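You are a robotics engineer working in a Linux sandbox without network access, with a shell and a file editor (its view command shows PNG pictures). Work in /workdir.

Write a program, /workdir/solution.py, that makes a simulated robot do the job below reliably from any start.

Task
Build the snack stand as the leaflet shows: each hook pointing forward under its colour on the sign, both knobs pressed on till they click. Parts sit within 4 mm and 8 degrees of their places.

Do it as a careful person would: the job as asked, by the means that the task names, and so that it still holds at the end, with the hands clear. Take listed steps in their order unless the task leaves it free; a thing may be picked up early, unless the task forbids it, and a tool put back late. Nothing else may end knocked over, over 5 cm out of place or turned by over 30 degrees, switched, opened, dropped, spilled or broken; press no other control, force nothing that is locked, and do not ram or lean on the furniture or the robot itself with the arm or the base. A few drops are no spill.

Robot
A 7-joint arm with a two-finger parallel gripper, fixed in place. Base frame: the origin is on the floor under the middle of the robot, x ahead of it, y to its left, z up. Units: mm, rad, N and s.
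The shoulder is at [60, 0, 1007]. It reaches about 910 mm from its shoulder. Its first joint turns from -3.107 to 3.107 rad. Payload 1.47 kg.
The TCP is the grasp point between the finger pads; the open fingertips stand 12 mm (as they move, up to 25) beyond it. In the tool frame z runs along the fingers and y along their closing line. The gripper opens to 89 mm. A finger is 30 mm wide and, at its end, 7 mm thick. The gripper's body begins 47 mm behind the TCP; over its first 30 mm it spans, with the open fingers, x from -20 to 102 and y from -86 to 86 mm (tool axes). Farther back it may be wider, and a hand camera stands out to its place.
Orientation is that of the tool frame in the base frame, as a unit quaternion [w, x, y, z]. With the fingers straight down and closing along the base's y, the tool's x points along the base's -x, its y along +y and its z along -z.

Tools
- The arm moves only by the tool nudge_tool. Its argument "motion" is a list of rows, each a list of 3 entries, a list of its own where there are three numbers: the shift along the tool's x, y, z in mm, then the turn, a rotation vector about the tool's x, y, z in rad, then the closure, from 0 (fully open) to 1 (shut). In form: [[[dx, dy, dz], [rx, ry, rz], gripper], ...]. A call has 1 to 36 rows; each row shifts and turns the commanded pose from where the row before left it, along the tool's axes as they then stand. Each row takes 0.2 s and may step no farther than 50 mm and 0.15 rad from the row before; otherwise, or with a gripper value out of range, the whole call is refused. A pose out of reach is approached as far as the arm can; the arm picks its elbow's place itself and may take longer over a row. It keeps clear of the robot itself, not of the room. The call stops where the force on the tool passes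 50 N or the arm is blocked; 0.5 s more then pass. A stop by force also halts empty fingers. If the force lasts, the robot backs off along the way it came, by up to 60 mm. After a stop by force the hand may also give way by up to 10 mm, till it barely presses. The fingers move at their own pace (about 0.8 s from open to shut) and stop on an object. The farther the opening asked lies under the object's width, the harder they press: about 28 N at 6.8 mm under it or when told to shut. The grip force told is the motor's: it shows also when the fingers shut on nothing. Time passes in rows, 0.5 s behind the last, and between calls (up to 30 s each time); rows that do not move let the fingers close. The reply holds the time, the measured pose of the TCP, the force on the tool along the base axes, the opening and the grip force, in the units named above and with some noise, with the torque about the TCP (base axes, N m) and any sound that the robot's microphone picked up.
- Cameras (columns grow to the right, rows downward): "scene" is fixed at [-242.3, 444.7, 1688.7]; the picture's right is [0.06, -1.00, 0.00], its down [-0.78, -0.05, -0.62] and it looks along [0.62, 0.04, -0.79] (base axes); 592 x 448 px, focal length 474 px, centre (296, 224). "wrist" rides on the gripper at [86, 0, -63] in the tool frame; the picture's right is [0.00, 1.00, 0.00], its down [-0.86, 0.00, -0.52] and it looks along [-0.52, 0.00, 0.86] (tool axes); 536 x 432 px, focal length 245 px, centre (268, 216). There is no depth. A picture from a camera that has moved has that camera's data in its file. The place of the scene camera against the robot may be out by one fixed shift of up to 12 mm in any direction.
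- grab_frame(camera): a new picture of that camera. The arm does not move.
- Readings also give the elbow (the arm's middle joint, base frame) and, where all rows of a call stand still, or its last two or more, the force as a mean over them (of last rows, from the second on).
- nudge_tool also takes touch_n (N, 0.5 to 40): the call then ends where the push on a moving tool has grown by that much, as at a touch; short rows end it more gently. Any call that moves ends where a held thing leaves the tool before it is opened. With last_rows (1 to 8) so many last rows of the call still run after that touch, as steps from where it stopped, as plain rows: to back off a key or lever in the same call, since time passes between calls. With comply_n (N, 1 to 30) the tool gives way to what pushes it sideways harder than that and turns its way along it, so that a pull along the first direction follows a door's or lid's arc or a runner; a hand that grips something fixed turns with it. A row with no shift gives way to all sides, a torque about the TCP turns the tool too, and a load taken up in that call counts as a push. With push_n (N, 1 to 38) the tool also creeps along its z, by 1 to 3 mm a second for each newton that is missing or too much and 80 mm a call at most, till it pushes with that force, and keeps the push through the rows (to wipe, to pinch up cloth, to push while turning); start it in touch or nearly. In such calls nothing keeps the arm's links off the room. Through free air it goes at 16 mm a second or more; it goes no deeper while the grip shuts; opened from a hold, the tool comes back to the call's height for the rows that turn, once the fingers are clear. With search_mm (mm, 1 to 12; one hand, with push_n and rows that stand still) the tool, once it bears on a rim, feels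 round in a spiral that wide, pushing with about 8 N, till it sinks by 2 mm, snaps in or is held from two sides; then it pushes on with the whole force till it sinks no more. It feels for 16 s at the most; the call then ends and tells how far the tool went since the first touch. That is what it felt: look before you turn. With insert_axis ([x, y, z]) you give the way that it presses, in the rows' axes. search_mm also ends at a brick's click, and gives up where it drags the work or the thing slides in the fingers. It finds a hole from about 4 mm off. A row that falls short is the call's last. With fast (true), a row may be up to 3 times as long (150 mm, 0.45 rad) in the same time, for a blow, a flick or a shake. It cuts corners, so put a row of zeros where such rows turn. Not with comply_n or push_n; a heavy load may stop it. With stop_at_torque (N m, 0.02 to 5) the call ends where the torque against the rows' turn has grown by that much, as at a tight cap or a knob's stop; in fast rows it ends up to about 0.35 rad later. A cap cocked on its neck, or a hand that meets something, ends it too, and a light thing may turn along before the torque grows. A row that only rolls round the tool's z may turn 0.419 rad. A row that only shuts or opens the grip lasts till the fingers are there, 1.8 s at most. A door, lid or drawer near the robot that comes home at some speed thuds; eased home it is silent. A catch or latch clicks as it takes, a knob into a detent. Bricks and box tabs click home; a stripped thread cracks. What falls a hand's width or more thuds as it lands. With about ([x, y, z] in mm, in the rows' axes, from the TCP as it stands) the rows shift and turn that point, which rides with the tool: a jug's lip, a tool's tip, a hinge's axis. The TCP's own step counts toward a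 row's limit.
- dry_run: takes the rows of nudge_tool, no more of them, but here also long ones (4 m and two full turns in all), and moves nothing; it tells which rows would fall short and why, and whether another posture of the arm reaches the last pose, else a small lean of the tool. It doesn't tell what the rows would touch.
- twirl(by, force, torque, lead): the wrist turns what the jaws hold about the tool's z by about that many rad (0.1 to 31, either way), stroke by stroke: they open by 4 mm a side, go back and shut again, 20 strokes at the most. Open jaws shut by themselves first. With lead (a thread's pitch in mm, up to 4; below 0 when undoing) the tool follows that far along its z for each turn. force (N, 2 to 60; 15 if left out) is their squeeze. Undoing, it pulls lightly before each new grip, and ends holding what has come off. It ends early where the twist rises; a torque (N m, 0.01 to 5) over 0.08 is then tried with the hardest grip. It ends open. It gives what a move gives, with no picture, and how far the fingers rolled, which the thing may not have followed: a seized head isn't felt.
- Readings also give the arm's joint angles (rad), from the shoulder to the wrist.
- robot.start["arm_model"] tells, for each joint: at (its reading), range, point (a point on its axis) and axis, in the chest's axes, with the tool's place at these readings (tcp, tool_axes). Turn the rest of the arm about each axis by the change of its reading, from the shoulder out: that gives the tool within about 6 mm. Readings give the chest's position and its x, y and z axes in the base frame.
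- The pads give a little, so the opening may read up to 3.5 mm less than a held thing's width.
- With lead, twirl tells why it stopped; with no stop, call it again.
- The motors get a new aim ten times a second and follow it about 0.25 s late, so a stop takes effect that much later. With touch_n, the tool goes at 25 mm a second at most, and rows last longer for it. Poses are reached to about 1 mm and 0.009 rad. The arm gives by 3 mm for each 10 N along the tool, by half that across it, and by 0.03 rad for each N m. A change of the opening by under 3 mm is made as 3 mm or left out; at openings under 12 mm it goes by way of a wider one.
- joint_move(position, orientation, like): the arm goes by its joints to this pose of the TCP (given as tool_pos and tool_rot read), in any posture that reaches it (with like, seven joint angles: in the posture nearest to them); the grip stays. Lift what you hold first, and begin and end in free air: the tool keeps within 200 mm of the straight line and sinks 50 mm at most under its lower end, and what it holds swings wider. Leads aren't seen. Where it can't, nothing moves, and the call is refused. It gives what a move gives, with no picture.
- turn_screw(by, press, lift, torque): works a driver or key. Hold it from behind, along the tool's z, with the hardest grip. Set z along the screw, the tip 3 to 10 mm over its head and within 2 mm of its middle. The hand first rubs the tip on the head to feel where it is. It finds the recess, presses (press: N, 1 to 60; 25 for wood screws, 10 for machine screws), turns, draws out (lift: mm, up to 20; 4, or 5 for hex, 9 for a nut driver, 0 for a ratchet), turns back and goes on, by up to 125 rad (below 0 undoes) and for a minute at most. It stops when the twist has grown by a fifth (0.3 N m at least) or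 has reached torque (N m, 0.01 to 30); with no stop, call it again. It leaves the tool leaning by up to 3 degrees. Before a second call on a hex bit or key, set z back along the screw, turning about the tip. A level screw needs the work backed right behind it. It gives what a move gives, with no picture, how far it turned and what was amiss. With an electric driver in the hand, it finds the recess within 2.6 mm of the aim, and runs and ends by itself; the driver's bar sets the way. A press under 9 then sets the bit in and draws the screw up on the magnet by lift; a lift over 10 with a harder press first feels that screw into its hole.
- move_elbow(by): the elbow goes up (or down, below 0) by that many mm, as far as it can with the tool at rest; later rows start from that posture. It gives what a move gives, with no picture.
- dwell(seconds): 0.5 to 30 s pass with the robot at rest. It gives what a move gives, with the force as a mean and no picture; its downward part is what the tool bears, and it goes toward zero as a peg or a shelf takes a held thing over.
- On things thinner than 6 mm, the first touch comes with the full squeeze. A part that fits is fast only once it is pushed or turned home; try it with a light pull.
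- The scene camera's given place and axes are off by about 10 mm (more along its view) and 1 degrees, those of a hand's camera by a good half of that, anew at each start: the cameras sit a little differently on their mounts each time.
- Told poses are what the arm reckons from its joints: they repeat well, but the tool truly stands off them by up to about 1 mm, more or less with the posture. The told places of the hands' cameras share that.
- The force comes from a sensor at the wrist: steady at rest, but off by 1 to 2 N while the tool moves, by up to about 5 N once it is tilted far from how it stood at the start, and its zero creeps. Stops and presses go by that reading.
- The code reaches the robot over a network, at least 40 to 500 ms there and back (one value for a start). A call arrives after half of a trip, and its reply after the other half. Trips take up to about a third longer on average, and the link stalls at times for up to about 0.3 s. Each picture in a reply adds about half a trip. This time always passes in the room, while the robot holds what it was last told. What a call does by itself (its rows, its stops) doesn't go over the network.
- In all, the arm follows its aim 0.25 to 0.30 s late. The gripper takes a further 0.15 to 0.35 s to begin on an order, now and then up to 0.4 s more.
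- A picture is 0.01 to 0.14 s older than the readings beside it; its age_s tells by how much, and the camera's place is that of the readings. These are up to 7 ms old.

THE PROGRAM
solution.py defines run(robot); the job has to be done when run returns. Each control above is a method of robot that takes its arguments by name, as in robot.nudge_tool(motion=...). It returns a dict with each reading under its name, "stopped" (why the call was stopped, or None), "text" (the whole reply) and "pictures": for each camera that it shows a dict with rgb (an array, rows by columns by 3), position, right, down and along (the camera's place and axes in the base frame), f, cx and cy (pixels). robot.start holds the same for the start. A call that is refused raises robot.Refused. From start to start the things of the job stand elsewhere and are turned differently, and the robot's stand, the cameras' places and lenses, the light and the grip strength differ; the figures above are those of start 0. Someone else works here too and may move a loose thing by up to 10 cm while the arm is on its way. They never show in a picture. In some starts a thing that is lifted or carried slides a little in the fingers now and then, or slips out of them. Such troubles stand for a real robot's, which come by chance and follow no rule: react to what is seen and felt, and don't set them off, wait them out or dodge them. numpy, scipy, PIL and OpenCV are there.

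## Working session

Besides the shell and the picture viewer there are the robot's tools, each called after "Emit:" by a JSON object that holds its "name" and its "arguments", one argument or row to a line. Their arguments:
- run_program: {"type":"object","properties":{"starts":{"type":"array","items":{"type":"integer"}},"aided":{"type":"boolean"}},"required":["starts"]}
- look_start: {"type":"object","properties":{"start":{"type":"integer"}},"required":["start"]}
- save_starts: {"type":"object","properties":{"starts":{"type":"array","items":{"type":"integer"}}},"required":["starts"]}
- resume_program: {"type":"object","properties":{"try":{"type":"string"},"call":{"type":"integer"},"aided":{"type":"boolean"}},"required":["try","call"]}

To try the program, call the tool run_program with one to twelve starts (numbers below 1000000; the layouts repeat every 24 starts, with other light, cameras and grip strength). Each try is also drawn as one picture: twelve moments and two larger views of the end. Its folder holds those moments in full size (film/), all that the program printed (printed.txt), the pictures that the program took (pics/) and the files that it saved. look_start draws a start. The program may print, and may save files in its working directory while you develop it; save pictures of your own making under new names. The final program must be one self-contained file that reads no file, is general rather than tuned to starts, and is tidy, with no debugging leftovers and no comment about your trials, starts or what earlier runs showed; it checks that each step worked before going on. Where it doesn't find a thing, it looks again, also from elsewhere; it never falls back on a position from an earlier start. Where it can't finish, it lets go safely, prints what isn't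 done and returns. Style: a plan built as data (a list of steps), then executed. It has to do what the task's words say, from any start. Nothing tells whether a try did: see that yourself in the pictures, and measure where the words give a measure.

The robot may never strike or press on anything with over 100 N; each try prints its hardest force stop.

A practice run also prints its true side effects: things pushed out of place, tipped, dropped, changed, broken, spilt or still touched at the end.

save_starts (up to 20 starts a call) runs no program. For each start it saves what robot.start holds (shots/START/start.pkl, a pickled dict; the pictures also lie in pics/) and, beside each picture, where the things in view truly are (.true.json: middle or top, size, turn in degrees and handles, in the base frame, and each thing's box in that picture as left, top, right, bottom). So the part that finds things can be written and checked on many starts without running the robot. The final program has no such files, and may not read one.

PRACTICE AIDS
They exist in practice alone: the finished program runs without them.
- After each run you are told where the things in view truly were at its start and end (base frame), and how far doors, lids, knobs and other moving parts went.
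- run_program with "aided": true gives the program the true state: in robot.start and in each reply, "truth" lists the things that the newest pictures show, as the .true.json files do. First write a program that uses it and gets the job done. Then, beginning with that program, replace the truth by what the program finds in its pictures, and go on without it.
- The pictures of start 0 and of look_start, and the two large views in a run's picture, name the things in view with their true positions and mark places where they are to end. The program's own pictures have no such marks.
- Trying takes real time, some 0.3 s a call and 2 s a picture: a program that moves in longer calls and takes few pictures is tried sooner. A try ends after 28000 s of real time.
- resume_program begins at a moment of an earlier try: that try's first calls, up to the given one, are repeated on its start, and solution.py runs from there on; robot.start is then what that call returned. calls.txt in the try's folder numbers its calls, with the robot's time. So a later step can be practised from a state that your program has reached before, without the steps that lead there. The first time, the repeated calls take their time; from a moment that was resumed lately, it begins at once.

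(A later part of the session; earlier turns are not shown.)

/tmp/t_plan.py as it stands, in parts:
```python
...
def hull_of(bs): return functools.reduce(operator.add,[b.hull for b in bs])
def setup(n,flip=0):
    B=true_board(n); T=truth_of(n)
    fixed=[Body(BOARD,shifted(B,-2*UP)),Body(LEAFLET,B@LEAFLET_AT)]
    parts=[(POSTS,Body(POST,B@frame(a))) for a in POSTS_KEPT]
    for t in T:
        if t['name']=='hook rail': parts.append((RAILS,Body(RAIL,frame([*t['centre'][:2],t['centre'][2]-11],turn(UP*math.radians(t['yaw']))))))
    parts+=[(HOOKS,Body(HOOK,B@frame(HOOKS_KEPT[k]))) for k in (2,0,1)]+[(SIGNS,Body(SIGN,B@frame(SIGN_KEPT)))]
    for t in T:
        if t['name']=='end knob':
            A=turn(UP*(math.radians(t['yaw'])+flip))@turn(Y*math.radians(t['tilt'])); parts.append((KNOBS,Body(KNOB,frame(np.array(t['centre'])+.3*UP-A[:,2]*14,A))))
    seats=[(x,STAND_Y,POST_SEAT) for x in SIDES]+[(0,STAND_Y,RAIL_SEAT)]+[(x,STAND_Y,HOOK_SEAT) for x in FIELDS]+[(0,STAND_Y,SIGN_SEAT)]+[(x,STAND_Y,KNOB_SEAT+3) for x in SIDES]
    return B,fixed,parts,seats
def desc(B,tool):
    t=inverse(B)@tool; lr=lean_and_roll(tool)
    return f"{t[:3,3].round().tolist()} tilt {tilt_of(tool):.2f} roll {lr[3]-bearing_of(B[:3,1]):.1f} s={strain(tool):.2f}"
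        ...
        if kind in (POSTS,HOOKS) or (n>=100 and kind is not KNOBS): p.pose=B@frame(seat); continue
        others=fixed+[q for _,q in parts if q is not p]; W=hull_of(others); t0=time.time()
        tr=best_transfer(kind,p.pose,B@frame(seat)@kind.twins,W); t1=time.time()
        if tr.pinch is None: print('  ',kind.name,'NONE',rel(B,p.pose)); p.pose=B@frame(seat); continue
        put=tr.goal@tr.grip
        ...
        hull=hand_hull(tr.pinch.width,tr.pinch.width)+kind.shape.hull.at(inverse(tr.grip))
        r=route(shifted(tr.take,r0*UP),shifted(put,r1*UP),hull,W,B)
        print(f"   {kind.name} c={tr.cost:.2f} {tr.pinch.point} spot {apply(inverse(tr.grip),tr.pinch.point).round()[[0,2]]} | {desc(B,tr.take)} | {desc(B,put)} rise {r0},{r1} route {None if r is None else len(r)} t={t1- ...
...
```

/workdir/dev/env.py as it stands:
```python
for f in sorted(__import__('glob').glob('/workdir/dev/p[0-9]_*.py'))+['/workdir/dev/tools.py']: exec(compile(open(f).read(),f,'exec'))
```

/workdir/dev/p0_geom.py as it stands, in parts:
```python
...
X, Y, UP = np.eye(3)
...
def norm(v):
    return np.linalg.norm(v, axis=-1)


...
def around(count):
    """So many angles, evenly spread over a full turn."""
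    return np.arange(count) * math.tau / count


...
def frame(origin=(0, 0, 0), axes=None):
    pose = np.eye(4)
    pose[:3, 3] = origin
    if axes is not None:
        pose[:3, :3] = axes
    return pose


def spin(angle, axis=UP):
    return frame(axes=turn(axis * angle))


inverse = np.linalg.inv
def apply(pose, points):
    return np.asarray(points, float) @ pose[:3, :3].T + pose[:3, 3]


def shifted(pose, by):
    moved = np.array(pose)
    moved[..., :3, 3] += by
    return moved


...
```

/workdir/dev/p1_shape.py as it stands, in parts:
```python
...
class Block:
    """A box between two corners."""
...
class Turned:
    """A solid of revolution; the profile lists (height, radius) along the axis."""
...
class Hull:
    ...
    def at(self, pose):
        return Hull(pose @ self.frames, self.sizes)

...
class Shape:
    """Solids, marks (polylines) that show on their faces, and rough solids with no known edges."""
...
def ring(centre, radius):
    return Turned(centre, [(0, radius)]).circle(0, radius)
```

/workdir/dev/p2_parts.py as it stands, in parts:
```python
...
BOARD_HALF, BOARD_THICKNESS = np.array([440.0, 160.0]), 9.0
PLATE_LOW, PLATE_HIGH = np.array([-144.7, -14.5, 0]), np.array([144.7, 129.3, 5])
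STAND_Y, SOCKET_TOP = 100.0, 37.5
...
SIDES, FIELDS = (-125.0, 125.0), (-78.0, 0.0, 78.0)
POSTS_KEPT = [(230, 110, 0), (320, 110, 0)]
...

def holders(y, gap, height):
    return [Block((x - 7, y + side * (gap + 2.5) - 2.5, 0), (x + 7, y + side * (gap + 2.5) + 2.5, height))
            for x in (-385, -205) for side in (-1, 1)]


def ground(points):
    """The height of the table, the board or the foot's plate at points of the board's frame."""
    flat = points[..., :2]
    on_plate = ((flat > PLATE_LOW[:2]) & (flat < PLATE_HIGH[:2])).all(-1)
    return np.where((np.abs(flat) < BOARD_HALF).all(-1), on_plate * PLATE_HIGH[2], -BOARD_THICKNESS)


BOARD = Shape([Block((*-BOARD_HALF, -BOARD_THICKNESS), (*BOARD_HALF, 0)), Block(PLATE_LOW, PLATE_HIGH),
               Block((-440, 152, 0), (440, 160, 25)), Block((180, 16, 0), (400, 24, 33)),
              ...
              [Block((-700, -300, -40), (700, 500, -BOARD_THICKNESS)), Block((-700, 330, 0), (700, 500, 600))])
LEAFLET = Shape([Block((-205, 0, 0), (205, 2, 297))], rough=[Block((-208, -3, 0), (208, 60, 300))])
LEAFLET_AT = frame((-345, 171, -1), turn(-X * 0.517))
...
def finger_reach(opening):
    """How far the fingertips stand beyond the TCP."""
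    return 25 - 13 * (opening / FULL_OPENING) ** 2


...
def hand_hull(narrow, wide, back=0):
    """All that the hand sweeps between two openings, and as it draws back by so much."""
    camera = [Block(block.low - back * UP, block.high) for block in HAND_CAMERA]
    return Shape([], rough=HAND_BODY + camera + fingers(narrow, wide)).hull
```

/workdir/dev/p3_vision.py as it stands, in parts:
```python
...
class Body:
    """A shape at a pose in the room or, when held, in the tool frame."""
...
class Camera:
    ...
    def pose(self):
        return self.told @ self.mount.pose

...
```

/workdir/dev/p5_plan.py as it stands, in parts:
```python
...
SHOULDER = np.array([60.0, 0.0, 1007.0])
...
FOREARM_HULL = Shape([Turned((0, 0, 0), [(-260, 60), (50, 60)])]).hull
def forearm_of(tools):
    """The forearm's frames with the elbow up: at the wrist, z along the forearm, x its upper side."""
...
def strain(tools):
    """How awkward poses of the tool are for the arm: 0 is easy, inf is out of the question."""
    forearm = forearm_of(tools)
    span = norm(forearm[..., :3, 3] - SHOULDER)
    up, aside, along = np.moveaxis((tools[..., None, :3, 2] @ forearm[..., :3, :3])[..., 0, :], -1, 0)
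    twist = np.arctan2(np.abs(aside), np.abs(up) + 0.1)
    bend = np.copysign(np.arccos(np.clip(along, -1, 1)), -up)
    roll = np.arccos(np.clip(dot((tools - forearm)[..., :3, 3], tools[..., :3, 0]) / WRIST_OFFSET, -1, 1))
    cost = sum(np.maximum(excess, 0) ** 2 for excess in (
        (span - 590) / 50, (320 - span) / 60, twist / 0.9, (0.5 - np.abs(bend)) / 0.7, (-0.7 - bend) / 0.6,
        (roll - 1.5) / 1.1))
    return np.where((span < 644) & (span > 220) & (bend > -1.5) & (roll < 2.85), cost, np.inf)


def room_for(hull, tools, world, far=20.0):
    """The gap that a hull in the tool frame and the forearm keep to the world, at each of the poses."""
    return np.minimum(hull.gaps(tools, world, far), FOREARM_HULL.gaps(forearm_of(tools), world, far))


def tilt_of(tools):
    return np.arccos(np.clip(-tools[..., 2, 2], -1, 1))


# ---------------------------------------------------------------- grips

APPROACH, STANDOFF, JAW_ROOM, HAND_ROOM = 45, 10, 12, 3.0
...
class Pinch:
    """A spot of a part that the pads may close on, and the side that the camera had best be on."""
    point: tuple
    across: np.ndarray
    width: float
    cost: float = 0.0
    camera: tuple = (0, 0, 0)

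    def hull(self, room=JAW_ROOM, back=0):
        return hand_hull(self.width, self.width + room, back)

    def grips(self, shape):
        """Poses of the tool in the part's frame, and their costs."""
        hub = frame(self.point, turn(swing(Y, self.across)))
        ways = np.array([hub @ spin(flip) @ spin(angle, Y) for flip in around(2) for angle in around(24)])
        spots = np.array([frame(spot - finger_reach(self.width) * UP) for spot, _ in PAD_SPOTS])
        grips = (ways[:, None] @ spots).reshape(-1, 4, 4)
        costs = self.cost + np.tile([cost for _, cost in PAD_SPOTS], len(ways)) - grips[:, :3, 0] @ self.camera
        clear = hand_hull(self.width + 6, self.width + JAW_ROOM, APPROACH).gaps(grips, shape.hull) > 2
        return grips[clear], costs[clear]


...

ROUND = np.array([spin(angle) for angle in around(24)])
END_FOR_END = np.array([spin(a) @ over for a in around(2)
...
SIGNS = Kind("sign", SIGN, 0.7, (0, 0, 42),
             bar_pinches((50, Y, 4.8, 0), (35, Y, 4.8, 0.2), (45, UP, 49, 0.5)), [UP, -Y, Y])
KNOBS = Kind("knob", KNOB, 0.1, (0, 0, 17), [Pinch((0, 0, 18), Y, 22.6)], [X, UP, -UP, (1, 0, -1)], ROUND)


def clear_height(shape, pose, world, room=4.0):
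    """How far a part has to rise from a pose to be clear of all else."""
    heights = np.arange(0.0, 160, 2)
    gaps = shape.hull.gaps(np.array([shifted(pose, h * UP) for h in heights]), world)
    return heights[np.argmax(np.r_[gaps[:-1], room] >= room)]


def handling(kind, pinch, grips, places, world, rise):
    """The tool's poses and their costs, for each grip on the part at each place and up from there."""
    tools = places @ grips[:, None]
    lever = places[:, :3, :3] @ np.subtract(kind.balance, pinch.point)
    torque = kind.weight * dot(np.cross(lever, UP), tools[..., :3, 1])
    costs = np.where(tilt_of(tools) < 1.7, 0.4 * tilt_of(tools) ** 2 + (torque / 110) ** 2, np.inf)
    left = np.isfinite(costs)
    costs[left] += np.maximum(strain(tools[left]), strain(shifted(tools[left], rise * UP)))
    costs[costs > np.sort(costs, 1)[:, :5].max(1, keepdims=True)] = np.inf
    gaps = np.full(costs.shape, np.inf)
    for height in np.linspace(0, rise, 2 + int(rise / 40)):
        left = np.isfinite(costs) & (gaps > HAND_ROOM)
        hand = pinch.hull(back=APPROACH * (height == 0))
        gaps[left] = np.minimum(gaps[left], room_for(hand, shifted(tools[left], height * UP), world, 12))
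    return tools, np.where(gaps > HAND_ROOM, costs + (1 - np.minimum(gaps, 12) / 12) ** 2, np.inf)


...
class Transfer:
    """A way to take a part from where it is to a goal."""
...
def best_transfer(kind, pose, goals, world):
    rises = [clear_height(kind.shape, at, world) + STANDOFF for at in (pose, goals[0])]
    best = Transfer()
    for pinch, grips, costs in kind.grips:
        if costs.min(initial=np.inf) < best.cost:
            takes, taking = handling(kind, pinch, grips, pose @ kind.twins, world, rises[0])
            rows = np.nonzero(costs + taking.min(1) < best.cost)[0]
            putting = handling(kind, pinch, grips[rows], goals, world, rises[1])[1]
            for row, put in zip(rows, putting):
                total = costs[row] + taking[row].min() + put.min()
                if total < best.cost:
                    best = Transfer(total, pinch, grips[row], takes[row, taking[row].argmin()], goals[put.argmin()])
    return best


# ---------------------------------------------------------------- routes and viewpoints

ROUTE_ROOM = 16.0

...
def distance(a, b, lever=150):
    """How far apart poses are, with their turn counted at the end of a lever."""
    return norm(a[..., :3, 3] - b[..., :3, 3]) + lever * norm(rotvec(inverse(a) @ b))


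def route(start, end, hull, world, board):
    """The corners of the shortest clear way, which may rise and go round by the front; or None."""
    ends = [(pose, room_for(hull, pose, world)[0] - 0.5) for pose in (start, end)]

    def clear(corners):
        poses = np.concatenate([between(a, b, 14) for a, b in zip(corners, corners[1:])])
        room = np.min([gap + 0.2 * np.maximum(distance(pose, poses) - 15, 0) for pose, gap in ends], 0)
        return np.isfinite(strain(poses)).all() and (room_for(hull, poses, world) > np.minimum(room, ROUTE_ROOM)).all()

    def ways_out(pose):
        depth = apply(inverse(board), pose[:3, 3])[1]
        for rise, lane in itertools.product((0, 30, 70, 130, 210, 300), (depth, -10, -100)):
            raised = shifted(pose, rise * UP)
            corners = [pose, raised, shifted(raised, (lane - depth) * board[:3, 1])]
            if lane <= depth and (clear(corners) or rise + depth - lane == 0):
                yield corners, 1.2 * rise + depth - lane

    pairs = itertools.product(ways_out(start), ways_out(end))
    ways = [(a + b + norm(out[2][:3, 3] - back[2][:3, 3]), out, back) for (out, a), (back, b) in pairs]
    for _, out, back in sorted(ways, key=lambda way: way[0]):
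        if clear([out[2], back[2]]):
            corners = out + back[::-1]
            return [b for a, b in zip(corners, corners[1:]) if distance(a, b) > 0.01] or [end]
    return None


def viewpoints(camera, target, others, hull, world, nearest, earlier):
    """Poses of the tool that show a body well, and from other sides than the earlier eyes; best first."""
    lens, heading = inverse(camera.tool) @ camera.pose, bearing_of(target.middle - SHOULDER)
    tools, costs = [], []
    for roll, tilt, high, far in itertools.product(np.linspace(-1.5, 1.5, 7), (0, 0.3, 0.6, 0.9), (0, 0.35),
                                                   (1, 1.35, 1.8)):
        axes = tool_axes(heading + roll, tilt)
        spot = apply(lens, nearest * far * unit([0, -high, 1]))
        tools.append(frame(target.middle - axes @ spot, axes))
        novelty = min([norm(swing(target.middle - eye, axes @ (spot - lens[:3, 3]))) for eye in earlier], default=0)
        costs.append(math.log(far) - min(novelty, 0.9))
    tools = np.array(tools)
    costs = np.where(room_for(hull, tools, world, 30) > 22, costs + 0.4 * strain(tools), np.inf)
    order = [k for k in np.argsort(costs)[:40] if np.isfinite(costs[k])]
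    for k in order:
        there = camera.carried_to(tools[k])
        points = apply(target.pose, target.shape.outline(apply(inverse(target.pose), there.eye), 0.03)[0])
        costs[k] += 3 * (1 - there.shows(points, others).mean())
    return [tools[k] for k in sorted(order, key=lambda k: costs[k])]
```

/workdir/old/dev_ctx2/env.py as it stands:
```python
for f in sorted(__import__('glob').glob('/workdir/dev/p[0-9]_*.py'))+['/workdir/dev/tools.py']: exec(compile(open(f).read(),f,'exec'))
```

```bash
cd /workdir/dev && python3 - <<'EOF'
s=open('p5_plan.py').read()
a=s.index('    cost = sum(np.maximum(excess'); b=s.index('def room_for')
s=s[:a]+'''    raised = np.where(twist < 1, -bend, 0)
    cost = sum(np.maximum(excess, 0) ** 2 for excess in (
        (span - 590) / 50, (300 - span) / 130, twist / 1.2, (0.5 - np.abs(bend)) / 0.7, (raised - 0.8) / 0.7,
        (roll - 1.5) / 1.4))
    return np.where((span < 644) & (span > 150) & (raised < 1.55) & (roll < 3), cost, np.inf)


'''+s[b:]
open('p5_plan.py','w').write(s)
EOF
cat > /tmp/t2.py <<'EOF'
exec(open('/tmp/t_plan.py').read().split("if __name__")[0])
B,fixed,parts,seats=setup(0)
for (k,p),s in zip(parts[:2],seats): p.pose=B@frame(s)
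kind,p=parts[2]; W=hull_of(fixed+[q for _,q in parts if q is not p])
tr=best_transfer(kind,p.pose,B@frame(seats[2])@kind.twins,W); put=tr.goal@tr.grip
r0,r1=clear_height(kind.shape,p.pose,W)+10,clear_height(kind.shape,tr.goal,W)+10
hull=hand_hull(tr.pinch.width,tr.pinch.width)+kind.shape.hull.at(inverse(tr.grip))
a,b=shifted(tr.take,r0*UP),shifted(put,r1*UP)
print(strain(a),strain(b),room_for(hull,a,W),room_for(hull,b,W),norm(forearm_of(b)[:3,3]-SHOULDER))
for d in (0,10,20,40,80): q=shifted(b,-d*B[:3,1]); print(d,strain(q),room_for(hull,q,W))
B,fixed,parts,seats=setup(22)
for (k,p),s in zip(parts[:2],seats): p.pose=B@frame(s)
kind,p=parts[2]; others=fixed+[q for _,q in parts if q is not p]
for pinch,grips,costs in kind.grips:
    if abs(pinch.point[0])>60 and pinch.width<10 and len(grips):
        tools=(p.pose@kind.twins@grips[:,None]).reshape(-1,4,4); tools=tools[tilt_of(tools)<.6]
        g=[room_for(pinch.hull(back=45),tools,o.hull) for o in (others[0],others[1],parts[6][1])]; k=np.argmax(np.min(g,0))
        print(pinch.point,len(grips),desc(B,tools[k]),np.array(g)[:,k])
EOF
python3 /tmp/t2.py
```

```text
2.1213944535331053e-33 1.0701585735883612 [13.03] [15.] 641.7198606257754
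0 1.0701585735883612 [15.]
10 0.7365787174811983 [15.]
20 0.4660967955131964 [15.]
40 0.11152895866742157 [20.]
80 6.70173067227742e-05 [20.]
(-70, 0, 6) 307 [-442.0, 100.0, 32.0] tilt 0.26 roll -1.6 s=inf [ 8.84 20.    5.79]
(-70, 0, 16) 307 [-442.0, 100.0, 32.0] tilt 0.26 roll -1.6 s=inf [ 8.84 20.    5.79]
(70, 0, 6) 307 [-442.0, 100.0, 32.0] tilt 0.26 roll -1.6 s=inf [ 8.84 20.    5.79]
(70, 0, 16) 307 [-442.0, 100.0, 32.0] tilt 0.26 roll -1.6 s=inf [ 8.84 20.    5.79]
(-98, 0, 6) 98 [-462.0, 101.0, 36.0] tilt 0.52 roll -1.6 s=inf [17.8  20.   13.31]
(-98, 0, 16) 98 [-462.0, 101.0, 36.0] tilt 0.52 roll -1.6 s=inf [17.8  20.   13.31]
(98, 0, 6) 98 [-462.0, 101.0, 36.0] tilt 0.52 roll -1.6 s=inf [17.8  20.   13.31]
(98, 0, 16) 98 [-462.0, 101.0, 36.0] tilt 0.52 roll -1.6 s=inf [17.8  20.   13.31]
```

```bash
cd /workdir/dev && python3 - <<'EOF'
s=open('p5_plan.py').read()
s=s.replace("room_for(hull, pose, world)[0] - 0.5","room_for(hull, pose, world)[0] - 1").replace("gap + 0.2 * np.maximum(distance(pose, poses) - 15, 0)","gap + 0.2 * np.maximum(distance(pose, poses) - 35, 0)")
open('p5_plan.py','w').write(s)
EOF
(python3 /tmp/t_plan.py $(seq 0 23) > /tmp/a.txt &  python3 /tmp/t_plan.py $(seq 100 123) > /tmp/b.txt; wait); cat /tmp/a.txt /tmp/b.txt | awk '/START/{s=$2} /NONE|None|c=[4-9]/{print s,$0}' | sed 's/\.0,/,/g; s/\.0\]/]/g' | cut -c1-165
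```

```text
0    knob NONE ([88.5, -69.9, 11.3], [-1311, 1140, 1311])
3    rail NONE ([-334, 97.2, 0], [0, 0, 35])
5    knob NONE ([152.8, -178.6, 14.5], [733, 2190, -334])
8    knob NONE ([101.1, -78.9, 11.3], [-1424, 1054, 1424])
10    knob NONE ([47.7, -54.5, 11.3], [-192, 1562, 192])
17    knob NONE ([-88.9, 165.9, 2.3], [-975, 1342, 975])
19    knob NONE ([183, -143.8, 11.3], [2213, 19, -2213])
22    rail NONE ([-360.8, 97.2, 0], [0, 0, 3107])
23    knob NONE ([169, -116.5, 11.3], [27, 1571, -27])
23    knob NONE ([127.5, -104.6, 11.3], [1959, 470, -1959])
100    knob NONE ([84.6, -42.2, 11.3], [1106, 1272, -1106])
102    knob NONE ([-73.2, -110.1, 11.3], [1145, 1249, -1145])
103    knob NONE ([137.1, -101, 11.3], [2001, 407, -2001])
105    knob NONE ([169.7, -191.3, 14.5], [-2505, 838, 1142])
108    knob NONE ([92.9, -52.1, 11.3], [988, 1335, -988])
110    knob NONE ([74.9, -47.7, 11.3], [2092, 257, -2092])
117    knob NONE ([-80.2, 192.5, 2.3], [1437, 1044, -1437])
119    knob NONE ([155, -144.2, 11.3], [-14, 1571, 14])
123    knob NONE ([197, -117.5, 11.3], [-2204, 38, 2204])
```

```bash
cd /workdir/dev && python3 - <<'EOF'
s=open('p2_parts.py').read()
a=s.index('BOARD = Shape('); b=s.index('LEAFLET = ')
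s=s[:a]+'''SLABS = Shape([Block((*-BOARD_HALF, -BOARD_THICKNESS), (*BOARD_HALF, 0)), Block(PLATE_LOW, PLATE_HIGH)],
              rough=[Block((-700, -300, -40), (700, 500, -BOARD_THICKNESS))])
FIXTURES = Shape([Block((-440, 152, 0), (440, 160, 25)), Block((180, 16, 0), (400, 24, 33)),
                  *(Turned(at, [(0, 16), (30, 16)]) for at in POSTS_KEPT),
                  *(Turned((x, STAND_Y, 0), [(PLATE_HIGH[2], 14), (SOCKET_TOP, 14)]) for x in SIDES),
                  *holders(-70, 5, 10), *holders(60, 3, 30)],
                 rough=[Block((-700, 330, 0), (700, 500, 600))])
BOARD = Shape(SLABS.solids + FIXTURES.solids,
              [ring((x, STAND_Y, SOCKET_TOP), r) for x in SIDES for r in (8.3, 10.1)])
BOARD_PLAN = Shape([], [rectangle(-BOARD_HALF, (440, 152)), *[rectangle(PLATE_LOW, PLATE_HIGH)] * 2],
                   [Block((*-BOARD_HALF, -BOARD_THICKNESS), (*BOARD_HALF, -1))])
'''+s[b:]
s=s.replace('''def holders(''','''def rectangle(low, high):
    return [(a[0], b[1], 0) for a, b in ((low, low), (high, low), (high, high), (low, high), (low, low))]


def holders(''',1)
open('p2_parts.py','w').write(s)

s=open('p5_plan.py').read()
a=s.index('def room_for'); b=s.index('def tilt_of')
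s=s[:a]+s[b:]
s=s.replace('''# ---------------------------------------------------------------- grips
''','''class World:
    """What the arm has to keep clear of. The slabs count as a little lower: fingers may come close to them."""

    def __init__(self, board, bodies):
        self.board = board
        self.things = sum((body.hull for body in bodies), FIXTURES.hull.at(board))
        self.hull = self.things + SLABS.hull.at(shifted(board, -2 * UP))

    def room(self, hull, tools, far=20.0):
        """The gap that a hull in the tool frame and the forearm keep, at each of the poses."""
        return np.minimum(hull.gaps(tools, self.hull, far), FOREARM_HULL.gaps(forearm_of(tools), self.hull, far))

    def heights(self, poses, points):
        """How high points that are carried to each of the poses stand over the ground."""
        poses = inverse(self.board) @ poses
        local = points @ poses[..., :3, :3].swapaxes(-1, -2) + poses[..., None, :3, 3]
        return local[..., 2] - ground(local)

    def clear_height(self, shape, pose, room=4.0):
        """How far a part has to rise from a pose to be clear of all else."""
        heights = np.arange(0.0, 160, 2)
        gaps = shape.hull.gaps(np.array([shifted(pose, h * UP) for h in heights]), self.hull)
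        return heights[np.argmax(np.r_[gaps[:-1], room] >= room)]


# ---------------------------------------------------------------- grips
''')
a=s.index('def clear_height(shape, pose, world'); b=s.index('def handling')
s=s[:a]+s[b:]
s=s.replace('''    costs = np.where(tilt_of(tools) < 1.7, 0.4 * tilt_of(tools) ** 2 + (torque / 110) ** 2, np.inf)
    left = np.isfinite(costs)
''','''    tips = np.array([(x, y * (pinch.width / 2 + 13), finger_reach(pinch.width)) for x in (-15, 15) for y in (-1, 1)])
    left = (tilt_of(tools) < 1.7) & (world.heights(tools, tips).min(-1) > 0.5)
    costs = np.where(left, 0.4 * tilt_of(tools) ** 2 + (torque / 110) ** 2, np.inf)
''')
s=s.replace("[:, :5].max(1","[:, :8].max(1")
s=s.replace("room_for(hand, shifted(tools[left], height * UP), world, 12)","world.room(hand, shifted(tools[left], height * UP), 12)")
s=s.replace("clear_height(kind.shape, at, world)","world.clear_height(kind.shape, at)")
s=s.replace("room_for(hull, pose, world)","world.room(hull, pose)").replace("room_for(hull, poses, world)","world.room(hull, poses)").replace("room_for(hull, tools, world, 30)","world.room(hull, tools, 30)")
s=s.replace("def route(start, end, hull, world, board):","def route(start, end, hull, world):").replace("inverse(board), pose","inverse(world.board), pose").replace("* board[:3, 1]","* world.board[:3, 1]")
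s=s.replace("    camera: tuple = (0, 0, 0)\n","    camera: tuple = (0, 0, 0)\n    angles: int = 24\n").replace("for flip in around(2) for angle in around(24)])","for flip in around(2)\n                         for angle in around(self.angles)])")
s=s.replace("ROUND = np.array([spin(angle) for angle in around(24)])","ROUND = np.array([spin(angle) for angle in around(48)])").replace("[Pinch((0, 0, 18), Y, 22.6)]","[Pinch((0, 0, 18), Y, 22.6, angles=48)]")
s=s.replace('''

# ---------------------------------------------------------------- routes''','''

def halts(kind, rest, world):
    """Free places on the board where a part may be put down in a rest pose."""
    spots = itertools.product((-100, -55, -130), (0, 100, -100, -300, 300))
    poses = np.array([frame((x, y, 0)) @ spin(yaw) @ rest for y, x in spots for yaw in around(8)])
    flat = np.array([(ground(apply(pose, kind.shape.corners)) == 0).all() for pose in poses])
    poses = world.board @ poses[flat]
    gaps = kind.shape.hull.gaps(poses, world.things, 45)
    return poses[np.argsort(-gaps, kind="stable")[:min(8, (gaps > 15).sum())]]


def best_detour(kind, pose, goals, world, later):
    """A transfer to a halt, from which the goals are the easiest to reach in a later world."""
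    places = [place[None] for rest in kind.rests for place in halts(kind, rest, world)]
    if kind is SIGNS and world is later:
        places.append(goals @ spin(math.pi))
    best, best_cost = Transfer(), np.inf
    for first in sorted((best_transfer(kind, pose, place, world) for place in places), key=lambda t: t.cost):
        if first.cost < best_cost:
            cost = first.cost + min(best_transfer(kind, first.goal, goals, later).cost, 30)
            if cost < best_cost:
                best, best_cost = first, cost
    return best, best_cost


# ---------------------------------------------------------------- routes''')
open('p5_plan.py','w').write(s)
s=open('/tmp/t_plan.py').read()
s=s.replace("fixed=[Body(BOARD,shifted(B,-2*UP)),","fixed=[").replace("W=hull_of(others)","W=World(B,others)").replace("clear_height(kind.shape,p.pose,W)","W.clear_height(kind.shape,p.pose)").replace("clear_height(kind.shape,tr.goal,W)","W.clear_height(kind.shape,tr.goal)").replace("hull,W,B)","hull,W)")
s=s.replace("print('  ',kind.name,'NONE',rel(B,p.pose)); p.pose","d,c=best_detour(kind,p.pose,B@frame(seat)@kind.twins,W,W); print('  ',kind.name,'NONE',rel(B,p.pose),'detour %.1f %.1f'%(d.cost,c),'t=%.1f'%(time.time()-t0)); p.pose")
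open('/tmp/t_plan.py','w').write(s)
EOF
export OMP_NUM_THREADS=1 OPENBLAS_NUM_THREADS=1; time (python3 /tmp/t_plan.py 0 3 5 8 10 17 19 23 > /tmp/a.txt &  python3 /tmp/t_plan.py 100 102 103 105 108 110 117 119 123 > /tmp/b.txt; wait); cat /tmp/a.txt /tmp/b.txt | awk '/START/{s=$2} /NONE|None|c=[4-9]/{print s,$0}' | sed 's/\.0,/,/g; s/\.0\]/]/g' | cut -c1-165; grep -m3 knob /tmp/a.txt
```

```text
0    knob NONE ([88.5, -69.9, 11.3], [-1311, 1140, 1311]) detour 1.8 4.1 t=2.4
3    rail NONE ([-334, 97.2, 0], [0, 0, 35]) detour inf inf t=2.8
5    knob NONE ([152.8, -178.6, 14.5], [733, 2190, -334]) detour 5.0 7.4 t=2.5
8    knob c=2.95 (0, 0, 18) spot [ 0. 18.] | [98, -61, 29] tilt 0.13 roll 0.3 s=0.03 | [-118, 83, 278] tilt 1.57 roll 0.4 s=0.33 rise 14,24.0 route None t=0.1,0.1
17    knob NONE ([-88.9, 165.9, 2.3], [-975, 1342, 975]) detour inf inf t=2.0
103    knob NONE ([137.1, -101, 11.3], [2001, 407, -2001]) detour 1.5 3.9 t=2.4
105    knob NONE ([169.7, -191.3, 14.5], [-2505, 838, 1142]) detour inf inf t=1.7
108    knob NONE ([92.9, -52.1, 11.3], [988, 1335, -988]) detour 1.8 4.2 t=2.3
117    knob NONE ([-80.2, 192.5, 2.3], [1437, 1044, -1437]) detour inf inf t=1.8
   knob NONE ([88.5, -69.9, 11.3], [-1311, 1140, 1311]) detour 1.8 4.1 t=2.4
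   knob c=2.30 (0, 0, 18) spot [ 0. 15.] | [143.0, -54.0, 26.0] tilt 0.00 roll 0.2 s=0.00 | [123.0, 85.0, 278.0] tilt 1.57 roll -0.1 s=0.32 rise 14.0,22.0 route 2 t=0.1,0.1
   knob c=2.41 (0, 0, 18) spot [ 0. 15.] | [128.0, -105.0, 26.0] tilt 0.00 roll -1.2 s=0.00 | [-121.0, 85.0, 278.0] tilt 1.57 roll 0.3 s=0.42 rise 14.0,22.0 route 3 t=0.1,0.1
real	0m16.802s
user	0m26.449s
sys	0m0.900s
```

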